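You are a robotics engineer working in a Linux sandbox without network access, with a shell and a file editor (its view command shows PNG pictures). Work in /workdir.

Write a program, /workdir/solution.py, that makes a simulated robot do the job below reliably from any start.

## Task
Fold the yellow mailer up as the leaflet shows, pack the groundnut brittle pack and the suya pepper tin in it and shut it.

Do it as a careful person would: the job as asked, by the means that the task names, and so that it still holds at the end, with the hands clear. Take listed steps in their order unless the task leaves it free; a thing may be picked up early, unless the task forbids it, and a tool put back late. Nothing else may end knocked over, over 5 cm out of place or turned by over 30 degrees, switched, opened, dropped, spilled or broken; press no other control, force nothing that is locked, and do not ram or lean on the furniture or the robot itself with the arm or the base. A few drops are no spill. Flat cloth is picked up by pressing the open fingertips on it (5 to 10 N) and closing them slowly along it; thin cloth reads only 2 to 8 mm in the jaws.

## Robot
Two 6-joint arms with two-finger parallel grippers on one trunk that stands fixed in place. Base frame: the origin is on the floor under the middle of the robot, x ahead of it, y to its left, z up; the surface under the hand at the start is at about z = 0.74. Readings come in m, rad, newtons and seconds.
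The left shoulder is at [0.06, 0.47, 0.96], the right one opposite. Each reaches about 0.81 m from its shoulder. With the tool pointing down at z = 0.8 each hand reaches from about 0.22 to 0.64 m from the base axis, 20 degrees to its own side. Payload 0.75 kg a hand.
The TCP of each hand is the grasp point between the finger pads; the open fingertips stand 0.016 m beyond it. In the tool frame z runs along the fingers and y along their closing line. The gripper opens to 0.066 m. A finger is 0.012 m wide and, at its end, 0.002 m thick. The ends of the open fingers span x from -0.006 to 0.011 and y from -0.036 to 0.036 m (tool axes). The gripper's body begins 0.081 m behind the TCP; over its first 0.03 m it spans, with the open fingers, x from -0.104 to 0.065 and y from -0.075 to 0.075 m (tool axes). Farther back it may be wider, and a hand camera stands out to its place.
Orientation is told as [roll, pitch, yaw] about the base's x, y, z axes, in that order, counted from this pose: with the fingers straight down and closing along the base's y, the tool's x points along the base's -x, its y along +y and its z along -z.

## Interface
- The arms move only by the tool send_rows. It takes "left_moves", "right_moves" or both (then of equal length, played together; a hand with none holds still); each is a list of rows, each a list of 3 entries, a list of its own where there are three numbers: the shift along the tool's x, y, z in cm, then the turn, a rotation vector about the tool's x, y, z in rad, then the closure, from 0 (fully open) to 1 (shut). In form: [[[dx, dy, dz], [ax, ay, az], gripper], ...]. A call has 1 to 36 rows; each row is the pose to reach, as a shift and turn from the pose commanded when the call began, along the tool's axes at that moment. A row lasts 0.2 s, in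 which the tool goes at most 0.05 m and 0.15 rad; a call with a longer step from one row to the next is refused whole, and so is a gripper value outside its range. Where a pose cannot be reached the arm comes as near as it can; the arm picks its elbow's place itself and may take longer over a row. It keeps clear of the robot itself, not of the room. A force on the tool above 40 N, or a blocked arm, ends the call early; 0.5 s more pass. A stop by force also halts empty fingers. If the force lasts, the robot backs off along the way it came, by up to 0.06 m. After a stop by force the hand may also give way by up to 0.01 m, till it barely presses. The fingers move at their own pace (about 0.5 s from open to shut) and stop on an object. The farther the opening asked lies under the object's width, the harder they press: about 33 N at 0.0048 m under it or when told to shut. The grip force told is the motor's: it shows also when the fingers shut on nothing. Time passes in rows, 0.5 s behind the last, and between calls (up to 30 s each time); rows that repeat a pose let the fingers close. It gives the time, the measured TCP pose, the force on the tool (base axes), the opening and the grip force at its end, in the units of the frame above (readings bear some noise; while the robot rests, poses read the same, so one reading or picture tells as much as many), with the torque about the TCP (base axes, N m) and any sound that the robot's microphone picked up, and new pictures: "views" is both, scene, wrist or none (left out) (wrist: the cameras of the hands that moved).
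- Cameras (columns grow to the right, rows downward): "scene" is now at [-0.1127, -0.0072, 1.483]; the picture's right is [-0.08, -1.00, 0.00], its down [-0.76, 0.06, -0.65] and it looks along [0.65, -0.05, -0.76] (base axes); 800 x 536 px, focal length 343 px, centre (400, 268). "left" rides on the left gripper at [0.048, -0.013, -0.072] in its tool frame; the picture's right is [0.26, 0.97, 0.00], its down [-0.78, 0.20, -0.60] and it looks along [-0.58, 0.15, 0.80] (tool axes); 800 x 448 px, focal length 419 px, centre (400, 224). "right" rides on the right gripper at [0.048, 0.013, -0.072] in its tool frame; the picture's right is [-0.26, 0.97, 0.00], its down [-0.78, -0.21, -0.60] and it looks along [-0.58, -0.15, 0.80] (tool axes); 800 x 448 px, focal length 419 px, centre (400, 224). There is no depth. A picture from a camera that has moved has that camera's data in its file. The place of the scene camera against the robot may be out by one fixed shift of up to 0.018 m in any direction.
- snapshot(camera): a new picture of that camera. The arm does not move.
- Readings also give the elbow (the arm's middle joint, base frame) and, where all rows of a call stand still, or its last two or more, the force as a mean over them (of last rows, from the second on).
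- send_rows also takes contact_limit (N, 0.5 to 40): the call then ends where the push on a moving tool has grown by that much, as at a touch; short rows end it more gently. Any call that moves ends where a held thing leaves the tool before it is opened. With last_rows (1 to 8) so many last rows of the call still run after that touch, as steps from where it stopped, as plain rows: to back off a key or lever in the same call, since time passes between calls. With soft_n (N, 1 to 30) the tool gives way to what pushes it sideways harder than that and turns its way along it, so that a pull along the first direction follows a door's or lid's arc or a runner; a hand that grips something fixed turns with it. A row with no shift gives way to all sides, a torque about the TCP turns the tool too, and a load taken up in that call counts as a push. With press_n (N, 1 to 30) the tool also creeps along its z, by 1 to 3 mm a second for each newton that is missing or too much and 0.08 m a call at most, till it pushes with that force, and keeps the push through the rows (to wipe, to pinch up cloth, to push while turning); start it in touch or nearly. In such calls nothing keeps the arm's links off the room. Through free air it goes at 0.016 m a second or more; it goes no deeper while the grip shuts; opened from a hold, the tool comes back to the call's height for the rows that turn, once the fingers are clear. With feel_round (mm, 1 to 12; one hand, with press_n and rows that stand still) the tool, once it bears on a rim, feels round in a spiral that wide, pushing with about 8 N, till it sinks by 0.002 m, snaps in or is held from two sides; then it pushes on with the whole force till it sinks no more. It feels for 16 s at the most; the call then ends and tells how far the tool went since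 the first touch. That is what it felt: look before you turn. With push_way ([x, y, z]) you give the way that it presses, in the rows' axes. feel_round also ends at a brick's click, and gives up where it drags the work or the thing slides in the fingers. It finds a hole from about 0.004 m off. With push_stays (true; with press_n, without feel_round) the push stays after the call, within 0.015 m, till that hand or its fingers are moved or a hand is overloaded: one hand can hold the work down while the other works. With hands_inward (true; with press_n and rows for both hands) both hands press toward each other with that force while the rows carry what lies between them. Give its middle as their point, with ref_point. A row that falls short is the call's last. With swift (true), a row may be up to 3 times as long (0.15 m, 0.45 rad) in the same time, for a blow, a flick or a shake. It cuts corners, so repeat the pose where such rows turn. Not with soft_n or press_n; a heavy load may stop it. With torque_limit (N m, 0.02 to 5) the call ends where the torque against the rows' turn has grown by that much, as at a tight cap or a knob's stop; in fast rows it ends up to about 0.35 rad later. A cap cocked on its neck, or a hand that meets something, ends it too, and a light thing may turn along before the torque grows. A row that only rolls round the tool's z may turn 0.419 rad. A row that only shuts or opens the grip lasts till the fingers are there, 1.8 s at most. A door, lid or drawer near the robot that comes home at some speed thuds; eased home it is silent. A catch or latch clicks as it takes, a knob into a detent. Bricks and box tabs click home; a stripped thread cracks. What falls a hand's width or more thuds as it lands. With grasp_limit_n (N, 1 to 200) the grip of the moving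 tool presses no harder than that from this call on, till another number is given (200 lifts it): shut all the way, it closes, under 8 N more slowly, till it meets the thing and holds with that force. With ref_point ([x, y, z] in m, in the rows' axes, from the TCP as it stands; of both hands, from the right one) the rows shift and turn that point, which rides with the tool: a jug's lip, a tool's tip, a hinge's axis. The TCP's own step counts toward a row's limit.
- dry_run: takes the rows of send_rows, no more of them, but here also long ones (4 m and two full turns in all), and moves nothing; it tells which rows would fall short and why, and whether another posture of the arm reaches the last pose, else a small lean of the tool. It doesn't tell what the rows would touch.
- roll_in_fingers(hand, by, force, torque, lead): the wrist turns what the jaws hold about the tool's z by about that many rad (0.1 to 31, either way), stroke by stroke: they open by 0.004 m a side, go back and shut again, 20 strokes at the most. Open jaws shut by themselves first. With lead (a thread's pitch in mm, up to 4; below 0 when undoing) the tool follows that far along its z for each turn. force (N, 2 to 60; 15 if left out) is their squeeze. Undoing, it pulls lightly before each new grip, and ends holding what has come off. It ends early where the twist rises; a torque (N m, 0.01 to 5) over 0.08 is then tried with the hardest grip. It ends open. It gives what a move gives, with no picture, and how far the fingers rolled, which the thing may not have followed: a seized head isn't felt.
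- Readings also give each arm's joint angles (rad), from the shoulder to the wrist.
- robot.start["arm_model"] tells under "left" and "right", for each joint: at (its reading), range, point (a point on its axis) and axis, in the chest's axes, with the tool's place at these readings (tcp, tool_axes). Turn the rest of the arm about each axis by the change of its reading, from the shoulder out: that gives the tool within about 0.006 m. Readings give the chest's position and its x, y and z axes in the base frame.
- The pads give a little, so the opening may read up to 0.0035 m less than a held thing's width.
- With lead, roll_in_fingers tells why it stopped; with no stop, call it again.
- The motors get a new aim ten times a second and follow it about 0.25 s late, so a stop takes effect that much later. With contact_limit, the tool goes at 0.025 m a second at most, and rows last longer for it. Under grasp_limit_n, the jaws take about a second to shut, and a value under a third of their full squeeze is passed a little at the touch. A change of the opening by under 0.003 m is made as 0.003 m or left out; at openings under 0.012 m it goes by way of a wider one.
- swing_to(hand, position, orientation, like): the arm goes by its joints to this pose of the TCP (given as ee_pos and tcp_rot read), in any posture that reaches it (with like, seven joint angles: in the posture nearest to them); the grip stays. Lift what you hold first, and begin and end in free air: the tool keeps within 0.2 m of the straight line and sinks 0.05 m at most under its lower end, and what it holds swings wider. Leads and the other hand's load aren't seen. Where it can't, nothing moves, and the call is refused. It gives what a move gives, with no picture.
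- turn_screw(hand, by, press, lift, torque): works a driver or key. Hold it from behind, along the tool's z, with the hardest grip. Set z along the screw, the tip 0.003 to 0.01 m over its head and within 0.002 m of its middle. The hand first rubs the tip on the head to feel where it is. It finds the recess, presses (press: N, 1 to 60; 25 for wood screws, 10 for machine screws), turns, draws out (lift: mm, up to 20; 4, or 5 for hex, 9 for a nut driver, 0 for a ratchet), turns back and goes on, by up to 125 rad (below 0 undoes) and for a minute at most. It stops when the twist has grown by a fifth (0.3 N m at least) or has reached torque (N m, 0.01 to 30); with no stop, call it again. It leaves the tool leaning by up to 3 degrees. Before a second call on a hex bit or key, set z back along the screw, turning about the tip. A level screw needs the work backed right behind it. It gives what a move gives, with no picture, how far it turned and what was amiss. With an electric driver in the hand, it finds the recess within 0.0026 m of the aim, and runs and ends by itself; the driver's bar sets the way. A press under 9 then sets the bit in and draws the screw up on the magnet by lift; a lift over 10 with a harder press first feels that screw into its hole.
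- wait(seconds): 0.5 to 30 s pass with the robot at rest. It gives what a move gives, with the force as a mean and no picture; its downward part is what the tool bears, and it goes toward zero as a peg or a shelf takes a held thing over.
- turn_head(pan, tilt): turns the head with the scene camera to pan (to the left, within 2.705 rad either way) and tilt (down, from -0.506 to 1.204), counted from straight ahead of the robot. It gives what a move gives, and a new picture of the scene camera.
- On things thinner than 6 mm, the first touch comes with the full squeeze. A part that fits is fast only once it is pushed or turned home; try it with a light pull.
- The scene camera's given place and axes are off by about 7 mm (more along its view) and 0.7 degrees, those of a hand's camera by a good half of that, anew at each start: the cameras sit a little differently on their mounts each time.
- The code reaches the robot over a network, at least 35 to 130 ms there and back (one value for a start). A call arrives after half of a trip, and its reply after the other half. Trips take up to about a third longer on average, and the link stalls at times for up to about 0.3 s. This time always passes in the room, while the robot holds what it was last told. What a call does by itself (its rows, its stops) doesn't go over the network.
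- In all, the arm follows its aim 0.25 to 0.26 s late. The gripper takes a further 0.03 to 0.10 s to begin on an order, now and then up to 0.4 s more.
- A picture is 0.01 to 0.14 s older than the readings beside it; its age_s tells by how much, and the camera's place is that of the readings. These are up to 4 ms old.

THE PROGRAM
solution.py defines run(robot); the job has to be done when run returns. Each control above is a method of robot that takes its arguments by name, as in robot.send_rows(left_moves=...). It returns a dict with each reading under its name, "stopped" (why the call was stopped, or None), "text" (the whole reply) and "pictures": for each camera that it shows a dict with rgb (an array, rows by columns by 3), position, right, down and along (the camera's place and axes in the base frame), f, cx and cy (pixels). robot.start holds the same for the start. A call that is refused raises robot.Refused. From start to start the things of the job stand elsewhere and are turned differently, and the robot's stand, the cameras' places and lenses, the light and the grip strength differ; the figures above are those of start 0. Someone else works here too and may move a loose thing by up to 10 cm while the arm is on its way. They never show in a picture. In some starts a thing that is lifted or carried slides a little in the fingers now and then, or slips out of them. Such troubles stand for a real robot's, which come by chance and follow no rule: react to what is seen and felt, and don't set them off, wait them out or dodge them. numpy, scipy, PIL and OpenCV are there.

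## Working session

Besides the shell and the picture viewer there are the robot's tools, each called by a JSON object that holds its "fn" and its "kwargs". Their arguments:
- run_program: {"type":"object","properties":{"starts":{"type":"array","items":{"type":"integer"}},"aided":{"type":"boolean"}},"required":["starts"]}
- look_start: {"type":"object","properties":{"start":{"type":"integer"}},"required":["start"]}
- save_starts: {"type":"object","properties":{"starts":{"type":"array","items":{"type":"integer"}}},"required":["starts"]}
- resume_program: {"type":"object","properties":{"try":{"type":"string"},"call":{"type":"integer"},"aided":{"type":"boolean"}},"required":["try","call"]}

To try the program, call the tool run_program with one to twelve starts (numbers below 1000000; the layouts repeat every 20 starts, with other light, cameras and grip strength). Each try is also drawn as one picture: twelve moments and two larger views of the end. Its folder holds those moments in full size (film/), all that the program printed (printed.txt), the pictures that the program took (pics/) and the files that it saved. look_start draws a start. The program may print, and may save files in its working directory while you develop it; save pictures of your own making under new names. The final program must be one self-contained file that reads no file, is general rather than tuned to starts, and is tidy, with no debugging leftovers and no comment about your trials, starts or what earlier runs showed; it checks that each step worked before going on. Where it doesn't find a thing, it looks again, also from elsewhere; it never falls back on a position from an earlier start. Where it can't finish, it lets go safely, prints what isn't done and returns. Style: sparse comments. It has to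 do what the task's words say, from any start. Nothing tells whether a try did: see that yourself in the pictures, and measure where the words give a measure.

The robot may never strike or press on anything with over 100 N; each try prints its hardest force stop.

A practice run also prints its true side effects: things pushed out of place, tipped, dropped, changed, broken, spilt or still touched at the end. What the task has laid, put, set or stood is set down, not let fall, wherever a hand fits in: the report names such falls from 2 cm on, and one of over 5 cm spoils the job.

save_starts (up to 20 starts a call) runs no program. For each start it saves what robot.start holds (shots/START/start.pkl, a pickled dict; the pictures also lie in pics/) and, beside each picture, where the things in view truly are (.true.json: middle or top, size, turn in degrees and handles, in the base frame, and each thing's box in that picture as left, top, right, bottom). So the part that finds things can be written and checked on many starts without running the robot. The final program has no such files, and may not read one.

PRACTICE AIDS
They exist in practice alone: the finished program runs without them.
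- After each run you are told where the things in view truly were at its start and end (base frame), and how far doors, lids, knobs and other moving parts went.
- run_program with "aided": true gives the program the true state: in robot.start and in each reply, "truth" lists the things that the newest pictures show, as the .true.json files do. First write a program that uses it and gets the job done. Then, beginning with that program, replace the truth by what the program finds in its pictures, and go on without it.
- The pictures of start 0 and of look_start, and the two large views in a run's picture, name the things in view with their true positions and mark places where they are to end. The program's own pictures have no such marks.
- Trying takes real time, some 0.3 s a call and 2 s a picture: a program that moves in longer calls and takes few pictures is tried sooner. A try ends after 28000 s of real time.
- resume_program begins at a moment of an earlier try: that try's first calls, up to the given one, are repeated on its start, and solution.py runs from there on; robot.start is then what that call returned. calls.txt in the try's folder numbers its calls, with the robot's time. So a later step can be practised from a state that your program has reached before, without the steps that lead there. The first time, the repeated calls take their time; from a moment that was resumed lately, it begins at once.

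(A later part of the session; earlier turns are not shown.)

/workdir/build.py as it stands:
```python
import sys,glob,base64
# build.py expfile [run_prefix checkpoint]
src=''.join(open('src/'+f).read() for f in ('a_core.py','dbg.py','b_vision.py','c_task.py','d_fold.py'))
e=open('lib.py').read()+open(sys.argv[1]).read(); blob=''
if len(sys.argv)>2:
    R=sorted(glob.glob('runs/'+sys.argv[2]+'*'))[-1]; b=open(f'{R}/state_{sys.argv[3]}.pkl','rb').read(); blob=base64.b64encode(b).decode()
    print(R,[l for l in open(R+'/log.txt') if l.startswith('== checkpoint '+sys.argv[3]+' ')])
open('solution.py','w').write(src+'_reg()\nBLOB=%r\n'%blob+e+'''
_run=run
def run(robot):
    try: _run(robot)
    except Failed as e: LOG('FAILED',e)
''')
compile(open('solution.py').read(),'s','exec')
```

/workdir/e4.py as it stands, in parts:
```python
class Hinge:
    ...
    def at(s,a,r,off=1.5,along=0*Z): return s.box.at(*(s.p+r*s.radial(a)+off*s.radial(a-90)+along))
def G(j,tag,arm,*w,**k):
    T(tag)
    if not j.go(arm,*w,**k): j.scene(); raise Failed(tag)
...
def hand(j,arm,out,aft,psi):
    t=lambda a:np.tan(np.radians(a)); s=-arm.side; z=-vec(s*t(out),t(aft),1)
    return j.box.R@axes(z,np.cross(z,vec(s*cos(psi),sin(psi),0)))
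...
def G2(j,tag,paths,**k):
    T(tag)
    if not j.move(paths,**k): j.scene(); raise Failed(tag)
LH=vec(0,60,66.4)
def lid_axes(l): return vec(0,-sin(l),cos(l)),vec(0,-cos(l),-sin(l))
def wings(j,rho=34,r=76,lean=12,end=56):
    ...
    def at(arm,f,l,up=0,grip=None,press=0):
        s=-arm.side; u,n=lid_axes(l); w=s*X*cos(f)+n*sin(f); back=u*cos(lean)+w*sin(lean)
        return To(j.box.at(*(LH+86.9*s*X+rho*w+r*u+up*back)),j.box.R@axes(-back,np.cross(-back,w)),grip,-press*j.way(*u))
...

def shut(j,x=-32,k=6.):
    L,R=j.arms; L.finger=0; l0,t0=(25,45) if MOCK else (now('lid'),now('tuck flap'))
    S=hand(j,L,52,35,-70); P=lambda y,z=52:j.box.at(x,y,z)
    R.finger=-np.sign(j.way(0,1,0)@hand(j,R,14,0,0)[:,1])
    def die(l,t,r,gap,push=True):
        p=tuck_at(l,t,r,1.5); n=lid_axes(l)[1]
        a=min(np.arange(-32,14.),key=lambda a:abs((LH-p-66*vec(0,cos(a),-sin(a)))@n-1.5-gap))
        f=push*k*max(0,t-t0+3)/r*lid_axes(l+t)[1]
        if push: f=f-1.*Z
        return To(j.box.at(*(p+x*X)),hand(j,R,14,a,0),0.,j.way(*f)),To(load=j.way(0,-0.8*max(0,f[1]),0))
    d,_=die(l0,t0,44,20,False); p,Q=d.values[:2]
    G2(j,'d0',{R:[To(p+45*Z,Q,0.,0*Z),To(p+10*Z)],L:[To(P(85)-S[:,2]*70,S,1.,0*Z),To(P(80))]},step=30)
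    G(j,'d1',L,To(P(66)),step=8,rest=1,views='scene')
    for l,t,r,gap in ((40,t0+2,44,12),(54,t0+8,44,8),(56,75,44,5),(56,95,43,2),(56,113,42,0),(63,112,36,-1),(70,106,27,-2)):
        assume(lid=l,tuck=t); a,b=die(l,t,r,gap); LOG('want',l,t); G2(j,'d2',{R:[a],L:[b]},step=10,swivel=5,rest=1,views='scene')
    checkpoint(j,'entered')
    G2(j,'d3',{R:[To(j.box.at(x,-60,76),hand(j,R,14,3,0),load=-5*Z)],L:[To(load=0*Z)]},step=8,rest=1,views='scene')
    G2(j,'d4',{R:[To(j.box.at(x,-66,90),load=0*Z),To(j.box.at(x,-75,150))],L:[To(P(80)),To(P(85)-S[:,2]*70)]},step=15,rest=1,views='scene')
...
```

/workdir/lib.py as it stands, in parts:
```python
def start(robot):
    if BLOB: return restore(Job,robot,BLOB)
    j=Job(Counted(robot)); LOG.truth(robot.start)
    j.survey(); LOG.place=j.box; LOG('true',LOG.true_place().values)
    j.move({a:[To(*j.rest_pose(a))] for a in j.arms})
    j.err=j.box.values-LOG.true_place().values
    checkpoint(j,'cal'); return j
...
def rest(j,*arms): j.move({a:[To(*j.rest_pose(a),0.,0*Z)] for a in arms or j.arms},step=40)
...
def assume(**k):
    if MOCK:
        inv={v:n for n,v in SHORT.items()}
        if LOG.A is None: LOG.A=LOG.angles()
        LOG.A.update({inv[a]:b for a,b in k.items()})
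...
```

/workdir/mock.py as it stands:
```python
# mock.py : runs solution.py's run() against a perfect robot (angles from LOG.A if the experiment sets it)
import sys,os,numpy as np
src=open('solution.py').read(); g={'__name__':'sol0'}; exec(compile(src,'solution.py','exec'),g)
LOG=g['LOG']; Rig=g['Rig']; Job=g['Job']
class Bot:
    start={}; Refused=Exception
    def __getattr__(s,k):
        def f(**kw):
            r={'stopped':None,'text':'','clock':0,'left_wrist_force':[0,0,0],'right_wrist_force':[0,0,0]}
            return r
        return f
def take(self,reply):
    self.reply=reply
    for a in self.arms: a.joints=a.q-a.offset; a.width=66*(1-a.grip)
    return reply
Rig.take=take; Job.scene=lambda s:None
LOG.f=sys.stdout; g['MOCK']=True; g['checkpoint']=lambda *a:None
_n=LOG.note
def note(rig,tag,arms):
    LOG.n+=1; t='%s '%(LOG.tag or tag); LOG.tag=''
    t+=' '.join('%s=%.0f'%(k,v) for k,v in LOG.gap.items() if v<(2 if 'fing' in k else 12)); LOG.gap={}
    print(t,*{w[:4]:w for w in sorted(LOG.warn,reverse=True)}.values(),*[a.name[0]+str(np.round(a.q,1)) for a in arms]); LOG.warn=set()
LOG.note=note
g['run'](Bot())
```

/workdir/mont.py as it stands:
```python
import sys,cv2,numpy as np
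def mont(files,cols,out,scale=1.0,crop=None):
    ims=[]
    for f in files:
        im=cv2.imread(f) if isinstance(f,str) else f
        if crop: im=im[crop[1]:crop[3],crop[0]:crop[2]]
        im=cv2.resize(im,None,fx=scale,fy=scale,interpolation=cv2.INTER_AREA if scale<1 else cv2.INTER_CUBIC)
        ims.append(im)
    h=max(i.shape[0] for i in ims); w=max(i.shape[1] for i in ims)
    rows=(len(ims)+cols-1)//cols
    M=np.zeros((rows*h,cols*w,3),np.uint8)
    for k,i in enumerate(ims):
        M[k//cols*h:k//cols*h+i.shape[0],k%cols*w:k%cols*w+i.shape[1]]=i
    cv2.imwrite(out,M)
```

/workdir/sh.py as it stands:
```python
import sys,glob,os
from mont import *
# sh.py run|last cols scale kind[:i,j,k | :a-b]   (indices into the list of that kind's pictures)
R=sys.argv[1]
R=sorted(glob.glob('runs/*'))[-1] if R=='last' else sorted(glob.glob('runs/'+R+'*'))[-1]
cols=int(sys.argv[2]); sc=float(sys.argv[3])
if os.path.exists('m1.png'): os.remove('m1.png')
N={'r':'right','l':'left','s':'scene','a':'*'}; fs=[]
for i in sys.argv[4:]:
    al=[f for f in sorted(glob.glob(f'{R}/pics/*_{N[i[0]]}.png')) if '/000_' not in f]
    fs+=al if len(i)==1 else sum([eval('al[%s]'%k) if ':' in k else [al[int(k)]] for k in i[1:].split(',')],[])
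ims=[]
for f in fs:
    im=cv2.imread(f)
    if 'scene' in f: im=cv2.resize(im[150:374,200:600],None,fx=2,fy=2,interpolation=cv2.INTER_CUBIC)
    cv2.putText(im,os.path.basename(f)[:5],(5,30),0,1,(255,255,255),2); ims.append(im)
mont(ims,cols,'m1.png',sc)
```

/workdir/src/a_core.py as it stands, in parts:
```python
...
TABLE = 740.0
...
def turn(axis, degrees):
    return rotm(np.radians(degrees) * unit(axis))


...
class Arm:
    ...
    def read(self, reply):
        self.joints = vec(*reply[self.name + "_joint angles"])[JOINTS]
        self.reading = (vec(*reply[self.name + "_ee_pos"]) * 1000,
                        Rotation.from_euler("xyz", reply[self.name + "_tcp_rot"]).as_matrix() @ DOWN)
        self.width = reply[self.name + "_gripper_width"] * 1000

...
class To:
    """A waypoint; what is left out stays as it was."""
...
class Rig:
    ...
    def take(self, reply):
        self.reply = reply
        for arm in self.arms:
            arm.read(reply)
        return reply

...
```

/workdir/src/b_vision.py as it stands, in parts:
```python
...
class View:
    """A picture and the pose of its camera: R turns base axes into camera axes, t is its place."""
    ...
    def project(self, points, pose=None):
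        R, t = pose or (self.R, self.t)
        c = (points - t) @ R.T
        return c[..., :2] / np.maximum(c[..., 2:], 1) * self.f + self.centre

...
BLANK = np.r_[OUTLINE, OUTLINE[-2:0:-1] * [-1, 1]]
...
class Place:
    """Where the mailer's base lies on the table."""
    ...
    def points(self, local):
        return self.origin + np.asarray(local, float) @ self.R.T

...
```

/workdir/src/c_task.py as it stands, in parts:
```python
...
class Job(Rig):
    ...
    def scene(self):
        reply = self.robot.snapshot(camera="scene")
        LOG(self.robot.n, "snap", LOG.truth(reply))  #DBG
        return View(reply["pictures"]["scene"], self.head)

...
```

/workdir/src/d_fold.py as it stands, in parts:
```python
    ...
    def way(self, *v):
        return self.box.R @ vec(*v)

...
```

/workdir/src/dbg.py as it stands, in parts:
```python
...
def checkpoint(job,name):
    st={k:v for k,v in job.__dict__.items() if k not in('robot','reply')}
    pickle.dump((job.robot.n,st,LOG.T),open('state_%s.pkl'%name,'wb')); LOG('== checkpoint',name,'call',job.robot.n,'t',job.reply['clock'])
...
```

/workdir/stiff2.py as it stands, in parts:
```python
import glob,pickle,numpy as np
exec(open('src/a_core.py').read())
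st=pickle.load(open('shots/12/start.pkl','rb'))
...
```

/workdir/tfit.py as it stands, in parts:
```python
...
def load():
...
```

```bash
cd /workdir; sed -i "s/hand(j,R,14,/hand(j,R,22,/g; s/To(p+45\*Z,Q,0.,0\*Z),To(p+10\*Z)/To(p+35*Z,Q,0.,0*Z),To(p+10*Z)/" p1.py e4.py; python3 build.py e4.py 046 tray; python3 mock.py | tail -19| grep -v want | cut -c1-220
```

```text
runs/046_start12 ['== checkpoint tray call 170 t 468.4\n']
d0  r[ 0.9  0.8  0.8  0.4  1.4 -0.8] l[ 0.5  1.   1.   1.1  1.2 -0.3]
d1 l:fing/B=0 l:fing/lid=2 l[ 0.6  1.   1.1  1.1  1.2 -0.3]
d2 l:fing/B=0 l:fing/lid=2 r[ 0.9  0.6  1.2  0.4  1.1 -0.8] l[ 0.6  1.   1.1  1.1  1.2 -0.3]
d2 l:fing/B=0 r[ 1.   0.5  1.4  0.2  0.8 -0.7] l[ 0.6  1.   1.1  1.1  1.2 -0.3]
d2 l:fing/B=0 r[ 1.1  0.5  1.5  0.   0.7 -0.6] l[ 0.6  1.   1.1  1.1  1.2 -0.3]
d2 l:fing/B=0 r[ 1.   0.6  1.5  0.1  0.7 -0.7] l[ 0.6  1.   1.1  1.1  1.2 -0.3]
d2 l:fing/B=0 r[ 1.   0.7  1.3  0.3  0.8 -0.8] l[ 0.6  1.   1.1  1.1  1.2 -0.3]
d2 r:fing/tuck=1 l:fing/B=0 l:fing/lid=2 r[ 1.   0.7  1.4  0.3  0.8 -0.8] l[ 0.6  1.   1.1  1.1  1.2 -0.3]
d2 r:fing/tuck=0 l:fing/B=0 l:fing/lid=2 r[ 1.   0.7  1.4  0.3  0.8 -0.8] l[ 0.6  1.   1.1  1.1  1.2 -0.3]
d3 r:fing/lid=0 l:fing/B=0 l:fing/lid=2 r[ 0.9  0.7  1.3  0.4  0.9 -0.9] l[ 0.6  1.   1.1  1.1  1.2 -0.3]
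d4 r:fing/lid=0 r[ 1.   0.6  1.3  0.3  1.  -0.8] l[ 0.4  1.   1.   1.   1.3 -0.3]
move  l[ 0.5 -0.1  2.1 -0.   1.2 -0.3] r[ 0.4 -0.1  2.  -0.   1.2 -0.4]
```

{"fn": "resume_program", "kwargs": {"try": "runs/046_start12", "call": 170, "aided": true}}

```text
start 12: the program ran to its end; ended at 611 s after 56 calls; force stops 0; side effects: none; picture: runs/048_start12/film.png
truly, at the start (base frame, m): yellow mailer middle [0.306, 0.016, 0.741], turned -81.0 degrees; groundnut brittle pack middle [0.485, -0.273, 0.749], turned -5.0 degrees; yellow mailer inside top [0.309, 0.016, 0.743], turned -81.0 degrees; suya pepper tin middle [0.513, 0.244, 0.749], turned 33.0 degrees; yellow mailer left back ear middle [0.375, 0.15, 0.741], turned to 0.0 degrees (shut 90.0, open 0.0); yellow mailer left lid wing middle [0.467, 0.155, 0.741], turned to 0.0 degrees (shut 90.0, open 0.0); yellow mailer right outer wall middle [0.327, -0.113, 0.741], turned to -0.0 degrees (shut 90.0, open 0.0); yellow mailer left outer wall middle [0.284, 0.145, 0.741], turned to -0.0 degrees (shut 90.0, open 0.0); yellow mailer right wall top middle [0.333, -0.149, 0.741], turned to 0.0 degrees (shut 90.0, open 0.0); yellow mailer back wall middle [0.396, 0.031, 0.741], turned to -0.0 degrees (shut 90.0, open 0.0); yellow mailer left wall top middle [0.278, 0.18, 0.741], turned to 0.0 degrees (shut 90.0, open 0.0); yellow mailer right inner wall middle [0.339, -0.184, 0.741], turned to 0.0 degrees (shut 90.0, open 0.0); yellow mailer right back ear middle [0.414, -0.089, 0.741], turned to 0.0 degrees (shut 90.0, open 0.0); yellow mailer lid middle [0.485, 0.045, 0.741], turned to -0.0 degrees (shut 90.0, open 0.0); yellow mailer left inner wall middle [0.273, 0.215, 0.741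], turned to 0.0 degrees (shut 90.0, open 0.0); yellow mailer right front ear middle [0.236, -0.119, 0.741], turned to -0.0 degrees (shut 90.0, open 0.0)
truly, at the end (base frame, m): yellow mailer middle [0.33, -0.018, 0.741], turned -86.0 degrees; groundnut brittle pack middle [0.339, -0.053, 0.752], turned 5.0 degrees; yellow mailer inside top [0.334, -0.018, 0.743], turned -86.0 degrees; suya pepper tin middle [0.334, 0.012, 0.752], turned 33.0 degrees; yellow mailer right lid wing middle [0.357, -0.112, 0.856], turned to 69.8 degrees (shut 90.0, open 0.0); yellow mailer left lid wing middle [0.344, 0.079, 0.856], turned to 67.6 degrees (shut 90.0, open 0.0); yellow mailer right wall top middle [0.337, -0.113, 0.807], turned to 83.2 degrees (shut 90.0, open 0.0); yellow mailer left wall top middle [0.324, 0.077, 0.807], turned to 82.5 degrees (shut 90.0, open 0.0); yellow mailer right outer wall middle [0.337, -0.116, 0.774], turned to 89.6 degrees (shut 90.0, open 0.0); yellow mailer right inner wall middle [0.337, -0.109, 0.775], turned to 96.1 degrees (shut 90.0, open 0.0); yellow mailer left outer wall middle [0.324, 0.08, 0.774], turned to 89.6 degrees (shut 90.0, open 0.0); yellow mailer left inner wall middle [0.324, 0.073, 0.775], turned to 96.8 degrees (shut 90.0, open 0.0); yellow mailer tuck flap middle [0.327, -0.018, 0.91], turned to 86.8 degrees (shut 90.0, open 0.0); yellow mailer lid middle [0.372, -0.015, 0.862], turned to 15.6 degrees (shut 90.0, open 0.0); yellow mailer front wall middle [0.271, -0.022, 0.774], turned to 89.5 degrees (shut 90.0, open 0.0); yellow mailer back wall middle [0.389, -0.014, 0.774], turned to 91.0 degrees (shut 90.0, open 0.0)
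truly, parts that move: yellow mailer left back ear turns from 90 (shut) to 0 (open) degrees: 0 at the start, 0 to 89.5 on the way, 89.5 at the end; yellow mailer left lid wing turns from 90 (shut) to 0 (open) degrees: 0 at the start, 0 to 90.5 on the way, 67.6 at the end; yellow mailer right outer wall turns from 90 (shut) to 0 (open) degrees: -0 at the start, -0 to 89.6 on the way, 89.6 at the end; yellow mailer left outer wall turns from 90 (shut) to 0 (open) degrees: -0 at the start, -0 to 89.6 on the way, 89.6 at the end; yellow mailer right wall top turns from 90 (shut) to 0 (open) degrees: 0 at the start, 0 to 83.2 on the way, 83.2 at the end; yellow mailer back wall turns from 90 (shut) to 0 (open) degrees: -0 at the start, -0 to 91.2 on the way, 91 at the end; yellow mailer left wall top turns from 90 (shut) to 0 (open) degrees: 0 at the start, 0 to 82.5 on the way, 82.5 at the end; yellow mailer right inner wall turns from 90 (shut) to 0 (open) degrees: 0 at the start, 0 to 96.2 on the way, 96.1 at the end
```

```bash
cd /workdir; ./lg "" 200 | sed -n '3p;12p;16,17p;33,80p'; python3 sh.py last 4 0.42 s-12:
```

```text
173 k2 |L p(-249 153 7) e(-0 1 1) F(3 3 4) w51/10   
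182 k2 |R p(268 97 4) e(2 -1 -2) F(-0 -0 5) w43/5   
186 k6 |R p(33 4 8) e(-1 0 -1) F(6 -5 2) w54/0   
187 k7 |R p(32 -20 117) e(-2 -2 2) F(-0 0 -5) w54/0   
202 snap 
== checkpoint wings call 202 t 547.1
203 t0 |L p(-137 -5 203) e(-1 -1 -1) F(1 2 3) w35/0 |R p(137 -4 203) e(1 -0 -2) F(0 2 2) w35/0   
204 t1 |L p(-67 -5 203) e(-1 -1 -2) F(-4 -3 3) w35/0 |R p(65 -2 205) e(-1 2 -0) F(3 -5 3) w35/0   # B=91 
205 t2 |L p(-66 -2 203) e(-0 2 -2) F(-3 -0 -1) w2/33 |R p(64 -2 205) e(-2 2 -0) F(3 -3 1) w2/33   # M(377 -13 742)y-85 t0 lid=24 
206 t3 |L p(-66 -21 188) e(0 0 -2) F(2 1 4) w2/33 |R p(66 -21 188) e(-0 -0 -1) F(-0 1 1) w2/33   # M(385 -11 743)y-86 t2 lid=27 tuck=28 lw=85 rw=84 
207 t3 |L p(-66 -25 166) e(-0 1 -1) F(-5 -4 3) w2/33 |R p(66 -26 167) e(-0 -0 -0) F(2 -5 4) w2/33   # M(390 -11 744)y-86 t3 lid=28 tuck=61 lw=86 rw=85 
208 t3 |L p(-67 -19 150) e(-1 2 -1) F(-1 -3 1) w2/33 |R p(65 -20 150) e(-1 0 -0) F(2 -6 5) w2/33   # M(395 -10 745)y-86 t4 lid=29 tuck=86 
209 t4 |L p(-66 -25 181) e(-0 -2 -3) F(4 3 0) w2/33 |R p(65 -26 181) e(-1 -2 -3) F(-4 4 -0) w2/33   # M(377 -11 742)y-86 t0 lid=27 tuck=42 lw=84 rw=84 
210 t5 |L p(-146 -23 182) e(-0 1 -1) F(3 4 -6) w27/0 |R p(145 -24 181) e(-1 -0 -2) F(-2 5 -6) w27/0   # M(377 -11 741)y-86 t0 
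211 move |L p(-343 -23 192) e(1 1 2) F(3 7 1) w64/0 |R p(314 -69 192) e(-1 0 2) F(-2 6 0) w64/0   
212 snap 
== checkpoint tuck call 212 t 571.8
213 d0 |R p(-33 -33 209) e(-1 -2 12) F(-4 5 3) w64/0 |L p(-31 79 53) e(1 -1 1) F(-6 -9 4) w0/26   
214 d1 |L p(-31 67 53) e(1 1 1) F(8 11 -5) w0/26   
want 40 43.6
215 d2 |R p(-30 -56 161) e(2 1 1) F(-11 10 1) w64/1 |L p(-31 67 52) e(1 1 0) F(7 10 -5) w0/26   # lid=35 tuck=55 lw=87 rw=87 
want 54 49.6
216 d2 |R p(-31 -75 124) e(1 0 -0) F(-8 6 -0) w64/0 |L p(-32 66 52) e(0 0 0) F(5 11 -4) w0/26   # lid=49 tuck=63 lw=88 rw=88 
want 56 75
217 d2 |R p(-31 -68 102) e(1 2 -0) F(-9 3 0) w64/1 |L p(-31 67 53) e(1 1 1) F(6 12 -5) w0/26   # lid=52 tuck=86 
want 56 95
218 d2 |R p(-27 -48 91) e(5 9 -3) F(5 -8 2) w64/1 |L p(-30 63 54) e(2 -3 2) F(4 9 -4) w0/26   # M(375 -14 741)y-84 t0 tuck=117 
want 56 113
219 d2 |R p(-20 -21 90) e(12 24 0) F(6 -9 2) w64/1 |L p(-24 52 54) e(8 -14 2) F(5 10 -3) w0/26   # M(366 -19 741)y-80 t0 lid=37 tuck=152 lw=87 
want 63 112
220 d2 |R p(-19 -18 87) e(13 28 4) F(-2 -1 5) w64/2 |L p(-24 50 54) e(8 -16 2) F(-1 2 -2) w0/26 r:cam/lid=6 r:cam/tuck=6  # M(365 -20 741)y-79 t0 tuck=154 rw=87 
want 70 106
221 d2 |R p(-19 -19 85) e(13 32 6) F(-2 -3 9) w65/2 |L p(-24 50 54) e(8 -16 2) F(2 11 -3) w0/26 r:rail/lid=6 r:rail/tuck=6  # lid=38 rw=88 
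== checkpoint entered call 221 t 588.0
222 d3 |R p(-26 -45 81) e(6 15 5) F(8 -2 9) w66/5 |L p(-30 65 55) e(2 -1 3) F(-2 -2 -1) w0/26 r:rail/lid=0 r:rail/tuck=0  # M(352 -13 741)y-79 t0 lid=41 tuck=143 lw=88 
223 d4 |R p(-34 -74 151) e(-2 1 1) F(-0 0 -4) w64/0 |L p(-82 115 94) e(1 2 2) F(-0 0 -4) w0/25   # M(333 -9 741)y-86 t0 lid=16 tuck=100 lw=68 rw=71 
224 move |L p(-344 -26 191) e(-1 1 1) F(3 5 -1) w66/0 |R p(314 -73 192) e(-2 -1 2) F(-2 5 -2) w64/0   # M(330 -18 741)y-86 t0 tuck=87 rw=70 
226 snap 
```

View /workdir/m1.png

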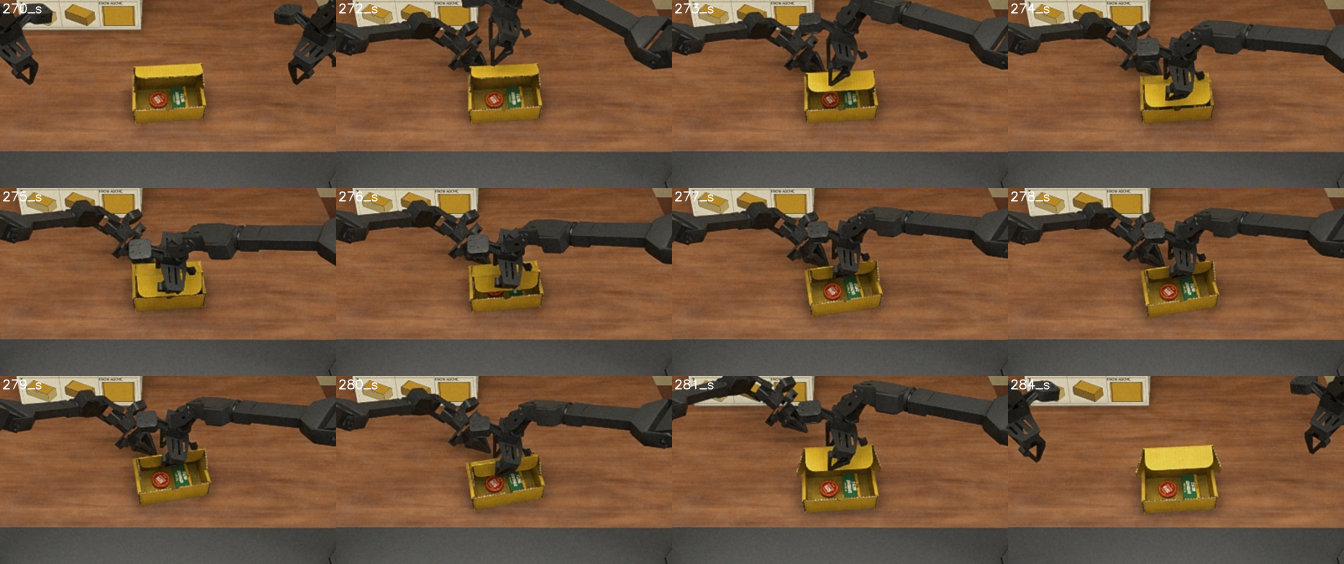

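```bash
cd /workdir
sed -i "s/def shut(j,x=-32,k=6.)/def shut(j,x=-32,k=2.3)/; s/-0.8\*max(0,f\[1\])/-0.5*max(0,f[1])/" p1.py
cat p1.py > e4.py; cat >> e4.py <<'E'
def run(robot):
    j=start(robot); L,R=j.arms
    shut(j); rest(j)
    j.take(j.robot.wait(seconds=15)); j.scene()
E
python3 build.py e4.py 048 tuck
```

```text
runs/048_start12 ['== checkpoint tuck call 212 t 571.8\n']
```

{"fn": "resume_program", "kwargs": {"try": "runs/048_start12", "call": 212, "aided": true}}

```text
start 12: the program ran to its end; ended at 609 s after 14 calls; force stops 0; side effects: none; picture: runs/049_start12/film.png
truly, at the start (base frame, m): yellow mailer middle [0.306, 0.016, 0.741], turned -81.0 degrees; groundnut brittle pack middle [0.485, -0.273, 0.749], turned -5.0 degrees; yellow mailer inside top [0.309, 0.016, 0.743], turned -81.0 degrees; suya pepper tin middle [0.513, 0.244, 0.749], turned 33.0 degrees; yellow mailer left back ear middle [0.375, 0.15, 0.741], turned to 0.0 degrees (shut 90.0, open 0.0); yellow mailer left lid wing middle [0.467, 0.155, 0.741], turned to 0.0 degrees (shut 90.0, open 0.0); yellow mailer right outer wall middle [0.327, -0.113, 0.741], turned to -0.0 degrees (shut 90.0, open 0.0); yellow mailer left outer wall middle [0.284, 0.145, 0.741], turned to -0.0 degrees (shut 90.0, open 0.0); yellow mailer right wall top middle [0.333, -0.149, 0.741], turned to 0.0 degrees (shut 90.0, open 0.0); yellow mailer back wall middle [0.396, 0.031, 0.741], turned to -0.0 degrees (shut 90.0, open 0.0); yellow mailer left wall top middle [0.278, 0.18, 0.741], turned to 0.0 degrees (shut 90.0, open 0.0); yellow mailer right inner wall middle [0.339, -0.184, 0.741], turned to 0.0 degrees (shut 90.0, open 0.0); yellow mailer right back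 ear middle [0.414, -0.089, 0.741], turned to 0.0 degrees (shut 90.0, open 0.0); yellow mailer lid middle [0.485, 0.045, 0.741], turned to -0.0 degrees (shut 90.0, open 0.0); yellow mailer left inner wall middle [0.273, 0.215, 0.741], turned to 0.0 degrees (shut 90.0, open 0.0); yellow mailer right front ear middle [0.236, -0.119, 0.741], turned to -0.0 degrees (shut 90.0, open 0.0)
truly, at the end (base frame, m): yellow mailer middle [0.365, -0.011, 0.741], turned -87.0 degrees; groundnut brittle pack middle [0.372, -0.046, 0.752], turned 4.0 degrees; yellow mailer inside top [0.369, -0.011, 0.743], turned -87.0 degrees; suya pepper tin middle [0.369, 0.017, 0.752], turned 32.0 degrees; yellow mailer right lid wing middle [0.369, -0.099, 0.831], turned to 88.0 degrees (shut 90.0, open 0.0); yellow mailer left lid wing middle [0.361, 0.077, 0.831], turned to 88.0 degrees (shut 90.0, open 0.0); yellow mailer right wall top middle [0.37, -0.106, 0.807], turned to 83.2 degrees (shut 90.0, open 0.0); yellow mailer left wall top middle [0.361, 0.084, 0.807], turned to 82.5 degrees (shut 90.0, open 0.0); yellow mailer right outer wall middle [0.37, -0.11, 0.774], turned to 89.6 degrees (shut 90.0, open 0.0); yellow mailer left outer wall middle [0.361, 0.087, 0.774], turned to 89.6 degrees (shut 90.0, open 0.0); yellow mailer right inner wall middle [0.37, -0.102, 0.775], turned to 96.1 degrees (shut 90.0, open 0.0); yellow mailer left inner wall middle [0.361, 0.08, 0.775], turned to 96.8 degrees (shut 90.0, open 0.0); yellow mailer tuck flap middle [0.316, -0.013, 0.878], turned to 68.3 degrees (shut 90.0, open 0.0); yellow mailer lid middle [0.383, -0.01, 0.848], turned to 42.9 degrees (shut 90.0, open 0.0); yellow mailer front wall middle [0.306, -0.014, 0.774], turned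 to 89.5 degrees (shut 90.0, open 0.0)
truly, parts that move: yellow mailer left back ear turns from 90 (shut) to 0 (open) degrees: 0 at the start, 0 to 0 on the way, 0 at the end; yellow mailer left lid wing turns from 90 (shut) to 0 (open) degrees: 0 at the start, 0 to 90.5 on the way, 88 at the end; yellow mailer right outer wall turns from 90 (shut) to 0 (open) degrees: -0 at the start, -0 to 89.6 on the way, 89.6 at the end; yellow mailer left outer wall turns from 90 (shut) to 0 (open) degrees: -0 at the start, -0 to 89.6 on the way, 89.6 at the end; yellow mailer right wall top turns from 90 (shut) to 0 (open) degrees: 0 at the start, 0 to 83.2 on the way, 83.2 at the end; yellow mailer back wall turns from 90 (shut) to 0 (open) degrees: -0 at the start, -0 to 91.2 on the way, 91.2 at the end; yellow mailer left wall top turns from 90 (shut) to 0 (open) degrees: 0 at the start, 0 to 82.5 on the way, 82.5 at the end; yellow mailer right inner wall turns from 90 (shut) to 0 (open) degrees: 0 at the start, 0 to 96.2 on the way, 96.1 at the end
```

```bash
cd /workdir; ./lg "" 200; python3 sh.py last 4 0.42 s-11:
```

```text
213 d0 |R p(-33 -33 206) e(-1 -2 9) F(-8 8 2) w64/0 |L p(-31 80 53) e(1 0 1) F(-6 -8 4) w0/25   # M(377 -11 741)y-86 t0 F=90 B=91 lid=27 tuck=42 lfe=90 rfe=90 lbe=90 rbe=90 lo=90 lt=82 li=97 ro=90 rt=
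214 d1 |L p(-32 67 51) e(-0 1 -1) F(7 11 -5) w0/26   
want 40 43.6
215 d2 |R p(-31 -56 162) e(1 1 1) F(-10 9 1) w64/0 |L p(-32 68 52) e(0 2 0) F(7 10 -6) w0/26   # M(376 -11 741)y-86 t0 lid=34 tuck=55 lw=87 rw=87 
want 54 49.6
216 d2 |R p(-33 -75 126) e(-1 1 1) F(-8 7 -0) w64/0 |L p(-32 66 52) e(0 0 0) F(7 10 -5) w0/26   # lid=48 tuck=63 lw=88 rw=88 
want 56 75
217 d2 |R p(-33 -71 103) e(-1 -2 0) F(-8 3 1) w64/1 |L p(-32 66 53) e(0 0 1) F(8 10 -5) w0/26   # lid=52 tuck=82 
want 56 95
218 d2 |R p(-34 -59 94) e(-2 -2 1) F(7 -7 3) w64/1 |L p(-32 67 53) e(-0 1 1) F(4 7 -5) w0/26   # M(377 -10 741)y-86 t0 lid=53 tuck=99 
want 56 113
219 d2 |R p(-34 -44 91) e(-2 0 2) F(6 -9 3) w64/2 |L p(-32 67 53) e(-0 1 1) F(1 3 -3) w0/26   # tuck=117 
want 63 112
220 d2 |R p(-34 -43 88) e(-2 4 5) F(0 -3 7) w64/2 |L p(-32 67 54) e(0 1 2) F(4 9 -3) w0/26 r:cam/lid=6 r:cam/tuck=6  # lid=54 tuck=120 
want 70 106
221 d2 |R p(-33 -42 86) e(-1 9 8) F(-2 -2 9) w64/2 |L p(-32 67 54) e(0 1 2) F(1 5 -2) w0/26 r:cam/lid=3 r:cam/tuck=3  # tuck=121 
== checkpoint entered call 221 t 587.0
222 d3 |R p(-33 -46 88) e(-1 14 12) F(3 -0 13) w66/6 |L p(-31 67 54) e(1 1 2) F(5 8 -4) w0/26 r:cam/lid=2 r:cam/tuck=0  # lid=61 tuck=119 
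223 d4 |R p(-33 -73 150) e(-1 2 0) F(0 0 -4) w64/0 |L p(-82 115 94) e(1 3 3) F(4 7 -3) w0/26   # M(365 -11 741)y-87 t0 lid=43 tuck=68 
224 move |L p(-343 -26 191) e(-0 1 1) F(3 6 0) w66/0 |R p(314 -73 192) e(-2 -0 2) F(-2 5 -2) w64/0   
226 snap 
```

View /workdir/m1.png

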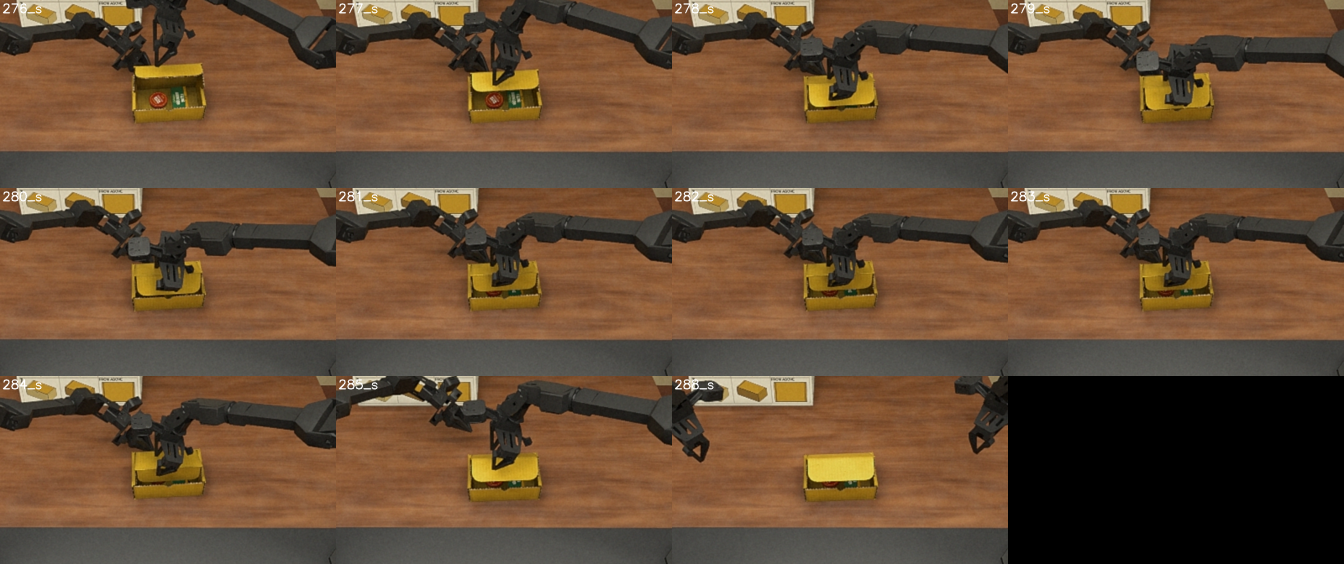

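```bash
cd /workdir; python3 - <<'E'
s=open('p1.py').read()
a=s.index("    for l,t,r,gap in ((40,t0+2")
s=s[:a]+'''    for l,t,r,gap in ((40,t0+2,44,12),(54,t0+8,44,8),(56,75,44,5),(56,95,42,2),(56,110,38,0)):
        assume(lid=l,tuck=t); a,b=die(l,t,r,gap); LOG('want',l,t); G2(j,'d2',{R:[a],L:[b]},step=10,swivel=5,rest=1,views='scene')
    checkpoint(j,'bent')
    shut2(j,x)
def shut2(j,x=-32):
    L,R=j.arms; S=hand(j,L,52,35,-70); P=lambda y,z=52:j.box.at(x,y,z)
    p,Q=R.aim; c=j.box.at(*LH)
    for d in (7,14):
        W=turn(j.way(1,0,0),d); assume(lid=54+d,tuck=112)
        G2(j,'d3',{R:[To(c+W@(p-c),W@Q,load=j.way(0,0,-7))],L:[To(load=0*Z)]},step=8,rest=1,views='scene')
    R.finger=-R.finger
    top=lambda l,r:j.box.at(*(LH+r*lid_axes(l)[0]-1.5*lid_axes(l)[1]+x*X))
    G(j,'d4',L,To(P(80)),To(P(85)-S[:,2]*70),step=20)
    for l,r,a in ((74,62,-5),(82,80,3),(91,100,8)):
        assume(lid=l,tuck=180-l); G(j,'d5',R,To(top(l,r),hand(j,R,22,a,0),load=-6*Z+j.way(0,-1.5,0)),step=8,rest=1,views='scene')
    G(j,'d6',R,To(load=-12*Z),step=8,rest=2,views='scene'); LOG(j.reply.get('heard'))
    j.take(j.robot.wait(seconds=25)); j.scene()
    G(j,'d7',R,To(load=0*Z),To(top(90,100)+60*Z),step=8,rest=1,views='scene')
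'''
open('p1.py','w').write(s)
E
cat p1.py > e4.py; cat >> e4.py <<'E'
def run(robot):
    j=start(robot); L,R=j.arms
    shut(j); rest(j)
    j.take(j.robot.wait(seconds=15)); j.scene()
E
python3 build.py e4.py 048 tuck;  python3 mock.py | tail -10| grep -v want | cut -c1-220
```

```text
runs/048_start12 ['== checkpoint tuck call 212 t 571.8\n']
d3 r:fing/tuck=0 r[ 1.   0.7  1.4  0.2  0.7 -0.8] l[ 0.6  1.   1.1  1.1  1.2 -0.3]
d3 r:fing/tuck=0 r[ 1.   0.6  1.5  0.   0.6 -0.7] l[ 0.6  1.   1.1  1.1  1.2 -0.3]
d4  l[ 0.4  1.   1.   1.   1.3 -0.3]
d5  r[ 1.   0.6  1.4  0.2  0.7 -0.8]
d5  r[ 1.   0.7  1.4  0.4  0.9 -0.9]
d5  r[ 1.   0.7  1.4  0.4  0.9 -0.9]
d6  r[ 1.   0.7  1.4  0.4  0.9 -0.9]
None
d7  r[ 1.   0.6  1.3  0.4  1.  -0.8]
move  l[ 0.5 -0.1  2.1 -0.   1.2 -0.3] r[ 0.6 -0.1  2.1 -0.   1.2 -0.2]
```

{"fn": "resume_program", "kwargs": {"try": "runs/048_start12", "call": 212, "aided": true}}

```text
start 12: the program ran to its end; ended at 643 s after 20 calls; force stops 0; side effects: none; picture: runs/050_start12/film.png
truly, at the start (base frame, m): yellow mailer middle [0.306, 0.016, 0.741], turned -81.0 degrees; groundnut brittle pack middle [0.485, -0.273, 0.749], turned -5.0 degrees; yellow mailer inside top [0.309, 0.016, 0.743], turned -81.0 degrees; suya pepper tin middle [0.513, 0.244, 0.749], turned 33.0 degrees; yellow mailer left back ear middle [0.375, 0.15, 0.741], turned to 0.0 degrees (shut 90.0, open 0.0); yellow mailer left lid wing middle [0.467, 0.155, 0.741], turned to 0.0 degrees (shut 90.0, open 0.0); yellow mailer right outer wall middle [0.327, -0.113, 0.741], turned to -0.0 degrees (shut 90.0, open 0.0); yellow mailer left outer wall middle [0.284, 0.145, 0.741], turned to -0.0 degrees (shut 90.0, open 0.0); yellow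 mailer right wall top middle [0.333, -0.149, 0.741], turned to 0.0 degrees (shut 90.0, open 0.0); yellow mailer back wall middle [0.396, 0.031, 0.741], turned to -0.0 degrees (shut 90.0, open 0.0); yellow mailer left wall top middle [0.278, 0.18, 0.741], turned to 0.0 degrees (shut 90.0, open 0.0); yellow mailer right inner wall middle [0.339, -0.184, 0.741], turned to 0.0 degrees (shut 90.0, open 0.0); yellow mailer right back ear middle [0.414, -0.089, 0.741], turned to 0.0 degrees (shut 90.0, open 0.0); yellow mailer lid middle [0.485, 0.045, 0.741], turned to -0.0 degrees (shut 90.0, open 0.0); yellow mailer left inner wall middle [0.273, 0.215, 0.741], turned to 0.0 degrees (shut 90.0, open 0.0); yellow mailer right front ear middle [0.236, -0.119, 0.741], turned to -0.0 degrees (shut 90.0, open 0.0)
truly, at the end (base frame, m): yellow mailer right wall top middle [0.357, -0.106, 0.807], turned to 83.2 degrees (shut 90.0, open 0.0); yellow mailer right outer wall middle [0.357, -0.109, 0.774], turned to 89.6 degrees (shut 90.0, open 0.0); yellow mailer right inner wall middle [0.356, -0.102, 0.775], turned to 96.1 degrees (shut 90.0, open 0.0); yellow mailer right lid wing middle [0.356, -0.098, 0.78], turned to 89.1 degrees (shut 90.0, open 0.0); yellow mailer left wall top middle [0.325, 0.082, 0.807], turned to 82.5 degrees (shut 90.0, open 0.0); yellow mailer left outer wall middle [0.325, 0.085, 0.774], turned to 89.6 degrees (shut 90.0, open 0.0); yellow mailer left inner wall middle [0.326, 0.078, 0.775], turned to 96.8 degrees (shut 90.0, open 0.0); yellow mailer lid middle [0.341, -0.012, 0.804], turned to 91.1 degrees (shut 90.0, open 0.0); yellow mailer front wall middle [0.282, -0.022, 0.774], turned to 89.2 degrees (shut 90.0, open 0.0); yellow mailer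 back wall middle [0.399, -0.002, 0.774], turned to 91.2 degrees (shut 90.0, open 0.0)
truly, parts that move: yellow mailer left back ear turns from 90 (shut) to 0 (open) degrees: 0 at the start, 0 to 0 on the way, 0 at the end; yellow mailer left lid wing turns from 90 (shut) to 0 (open) degrees: 0 at the start, 0 to 88.7 on the way, 88.7 at the end; yellow mailer right outer wall turns from 90 (shut) to 0 (open) degrees: -0 at the start, -0 to 89.6 on the way, 89.6 at the end; yellow mailer left outer wall turns from 90 (shut) to 0 (open) degrees: -0 at the start, -0 to 89.6 on the way, 89.6 at the end; yellow mailer right wall top turns from 90 (shut) to 0 (open) degrees: 0 at the start, 0 to 83.2 on the way, 83.2 at the end; yellow mailer back wall turns from 90 (shut) to 0 (open) degrees: -0 at the start, -0 to 91.2 on the way, 91.2 at the end; yellow mailer left wall top turns from 90 (shut) to 0 (open) degrees: 0 at the start, 0 to 82.5 on the way, 82.5 at the end; yellow mailer right inner wall turns from 90 (shut) to 0 (open) degrees: 0 at the start, 0 to 96.1 on the way, 96.1 at the end
```

```bash
cd /workdir; ./lg "" 200 | tail -20; python3 sh.py last 4 0.42 s-11:
```

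```text
216 d2 |R p(-32 -75 125) e(-0 1 0) F(-7 5 0) w64/0 |L p(-31 67 52) e(1 1 0) F(7 10 -5) w0/26   # lid=48 tuck=63 lw=88 rw=88 
want 56 75
217 d2 |R p(-32 -70 104) e(0 -1 1) F(-6 3 1) w64/1 |L p(-31 67 53) e(1 1 1) F(6 9 -5) w0/26   # lid=52 tuck=82 
want 56 95
218 d2 |R p(-34 -58 95) e(-2 -2 0) F(7 -8 3) w64/2 |L p(-32 68 54) e(0 2 2) F(5 10 -5) w0/26   # M(377 -10 741)y-86 t0 tuck=100 
want 56 110
219 d2 |R p(-34 -44 96) e(-2 1 3) F(7 -8 4) w64/1 |L p(-32 68 53) e(-0 2 1) F(7 13 -5) w0/26   # M(378 -10 741)y-86 t0 lid=51 tuck=115 
== checkpoint bent call 219 t 584.9
220 d3 |R p(-32 -47 83) e(-0 1 3) F(-8 6 4) w65/3 |L p(-32 67 54) e(-0 1 2) F(2 4 -5) w0/26 r:cam/lid=6 r:cam/tuck=4  # M(377 -10 741)y-86 t0 lid=56 tuck=116 
221 d3 |R p(-32 -48 71) e(-0 1 3) F(-4 3 6) w65/3 |L p(-32 68 55) e(-0 2 3) F(2 4 -4) w0/26 r:cam/lid=2 r:cam/tuck=3  # lid=63 
222 d4 |L p(-83 114 93) e(0 1 2) F(1 -1 -4) w0/25   
223 d5 |R p(-31 3 83) e(1 2 -2) F(7 -2 5) w65/4   # lid=71 tuck=104 lw=89 rw=89 
224 d5 |R p(-31 -17 76) e(1 2 -3) F(5 -2 6) w64/1   # lid=79 tuck=99 
225 d5 |R p(-31 -35 66) e(1 5 -0) F(2 3 8) w64/2   # F=89 lid=91 
226 d6 |R p(-31 -35 66) e(1 5 -0) F(0 2 13) w64/1   
None
228 snap 
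229 d7 |R p(-33 -40 130) e(-1 -0 2) F(0 0 -5) w64/0   
230 move |L p(-343 -26 191) e(0 1 1) F(4 5 -0) w66/0 |R p(314 -73 191) e(-1 -1 1) F(-3 5 -1) w64/0   
232 snap 
```

View /workdir/m1.png

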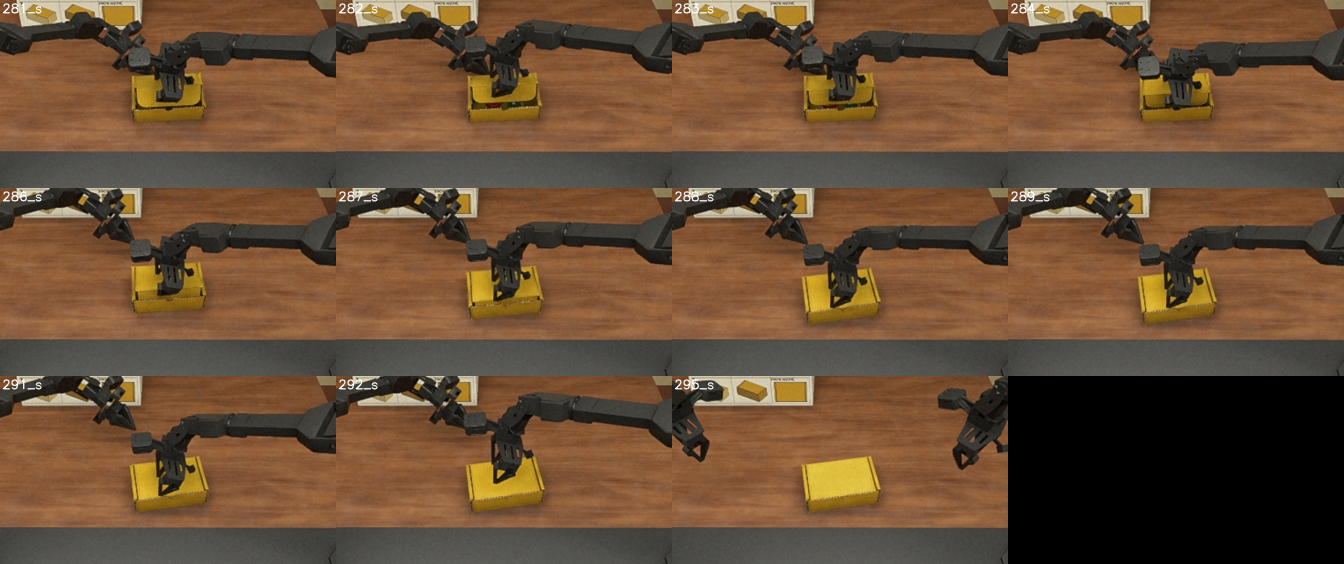

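```bash
cd /workdir
cp p1.py old/p1_050.py; cat rect.py | head -30; ls runs/050_start12/pics | head -5; cat runs/050_start12/pics/281_scene.json; grep -h "M(" runs/0{19,23,24,37,39,40,45}_start12/log.txt | grep -o "M([^)]*)y[-0-9]*" | uniq | tr '\n' ' '
cat > t3.py <<'E'
import pickle,numpy as np,cv2
exec(open('src/a_core.py').read()); exec(open('src/b_vision.py').read())
ims=[]
for n in range(20):
    st=pickle.load(open(f'shots/{n}/start.pkl','rb')); v=View(st['pictures']['scene'])
    xs,ys=np.arange(800,150,-3.4),np.arange(560,-560,-3.4)
    g=np.stack([*np.meshgrid(xs,ys,indexing='ij'),np.full((len(xs),len(ys)),TABLE)],-1); px=v.project(g).astype(np.float32)
    im=cv2.remap(v.rgb,px[...,0],px[...,1],1)[...,::-1].copy()
    P=Place(355,0,-90).points(np.c_[BLANK,BLANK[:,0]*0]); cv2.polylines(im,[np.int32(np.c_[(560-P[:,1])/3.4,(800-P[:,0])/3.4])],True,(255,0,0),1)
    cv2.putText(im,str(n),(3,20),0,.7,(0,0,255),2); ims.append(im)
cv2.imwrite('m1.png',np.vstack([np.hstack(ims[i:i+4]) for i in range(0,20,4)]))
E
python3 t3.py
```

```text
import numpy as np,cv2,pickle
def Hplane(p,c,yaw,z=0.743):
    R=np.array([p['right'],p['down'],p['along']]); K=np.array([[p['f'],0,p['cx']],[0,p['f'],p['cy']],[0,0,1]])
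    ex=np.array([np.cos(yaw),np.sin(yaw),0]); ey=np.array([-np.sin(yaw),np.cos(yaw),0])
    return K@R@np.c_[ex,ey,np.array([c[0],c[1],z])-p['position']]
def rect(p,c,yaw,s=2000):
    S=np.array([[1/s,0,-0.26],[0,-1/s,0.32],[0,0,1]])
    return cv2.warpPerspective(p['rgb'][:,:,::-1],Hplane(p,c,yaw)@S,(int(.52*s),int(.47*s)),flags=cv2.INTER_CUBIC|cv2.WARP_INVERSE_MAP)
if __name__=='__main__':
    from mont import mont
    data,pics,am,tr=pickle.load(open(f'/workdir/runs/004_start12/id.pkl','rb'))
    ims=[rect(pics[i][1],[0.306,0.016],np.radians(-80.6)) for i in (0,1,3,14)]
    for im in ims:
        for x in range(-250,251,50): cv2.line(im,(2*(x+260),0),(2*(x+260),940),(255,0,0),1)
        for y in range(-100,301,50): cv2.line(im,(0,2*(320-y)),(1040,2*(320-y)),(255,0,0),1)
    mont(ims,2,'m1.png',0.9)
275_scene.json
275_scene.png
277_scene.json
277_scene.png
278_scene.json
{"position": [-0.1191, -0.0001, 1.4752], "right": [-0.0017, -1.0, 0.0], "down": [-0.8126, 0.0014, -0.5828], "along": [0.5828, -0.001, -0.8126], "f": 366.7, "cx": 400.0, "cy": 268.0, "age_s": 0.028}M(306 16 741)y-81 M(344 -5 741)y-91 M(345 -5 742)y-91 M(345 -6 741)y-91 M(346 -6 742)y-91 M(346 -6 741)y-91 M(347 -6 741)y-91 M(347 -6 742)y-91 M(347 -6 743)y-91 M(360 -6 742)y-91 M(399 -6 741)y-89 M(346 -6 742)y-91 M(346 -7 742)y-91 M(347 -6 741)y-91 M(348 -6 749)y-91 M(348 -6 748)y-91 M(349 -7 744)y-91 M(351 -8 741)y-90 M(356 -5 741)y-91 M(356 -5 742)y-91 M(355 -4 741)y-91 M(355 -5 742)y-91 M(354 -5 742)y-91 M(356 -3 741)y-89 M(351 -8 742)y-93 M(356 -10 742)y-93 M(356 -11 742)y-93 M(357 -10 742)y-93 M(357 -10 742)y-92 M(357 -9 742)y-92 M(357 -10 742)y-93 M(361 -8 742)y-93 M(363 -7 742)y-93 M(363 -7 741)y-93 M(352 -4 741)y-86 M(351 -4 741)y-87 M(350 -3 742)y-87 M(349 -3 742)y-88 M(348 -2 742)y-88 M(346 -2 742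)y-89 M(345 -2 742)y-89 M(345 -1 742)y-90 M(344 -1 742)y-90 M(344 -1 741)y-90 M(345 -1 741)y-89 M(345 -1 742)y-89 M(344 -1 742)y-89 M(344 -1 742)y-90 M(363 -7 741)y-93 M(362 -7 741)y-92 M(361 -6 741)y-92 M(362 -6 741)y-92 M(362 -6 742)y-92 M(361 -6 741)y-92 M(361 -6 742)y-92 M(362 -5 758)y-92 M(361 -6 743)y-92 M(361 -5 742)y-92 M(362 -4 757)y-92 M(364 -1 769)y-92 M(366 14 750)y-95 M(367 20 741)y-94 M(370 22 741)y-94 M(362 -6 742)y-92 M(362 -6 741)y-92 M(362 -6 742)y-92 M(361 -6 742)y-92 M(361 -6 741)y-92 M(361 -6 742)y-92 M(361 -6 741)y-92 M(362 -5 741)y-92 M(362 -5 742)y-92 M(361 -5 741)y-92 M(362 -5 741)y-92 M(361 -5 741)y-92 M(361 -6 742)y-92 M(361 -6 741)y-92 M(361 -6 742)y-92 M(361 -9 742)y-92 M(361 -10 742)y-92 M(362 -10 742)y-91 M(363 -8 742)y-92 M(366 -4 742)y-92 M(365 -4 742)y-92 M(362 -6 743)y-93 M(361 -6 743)y-93 
```

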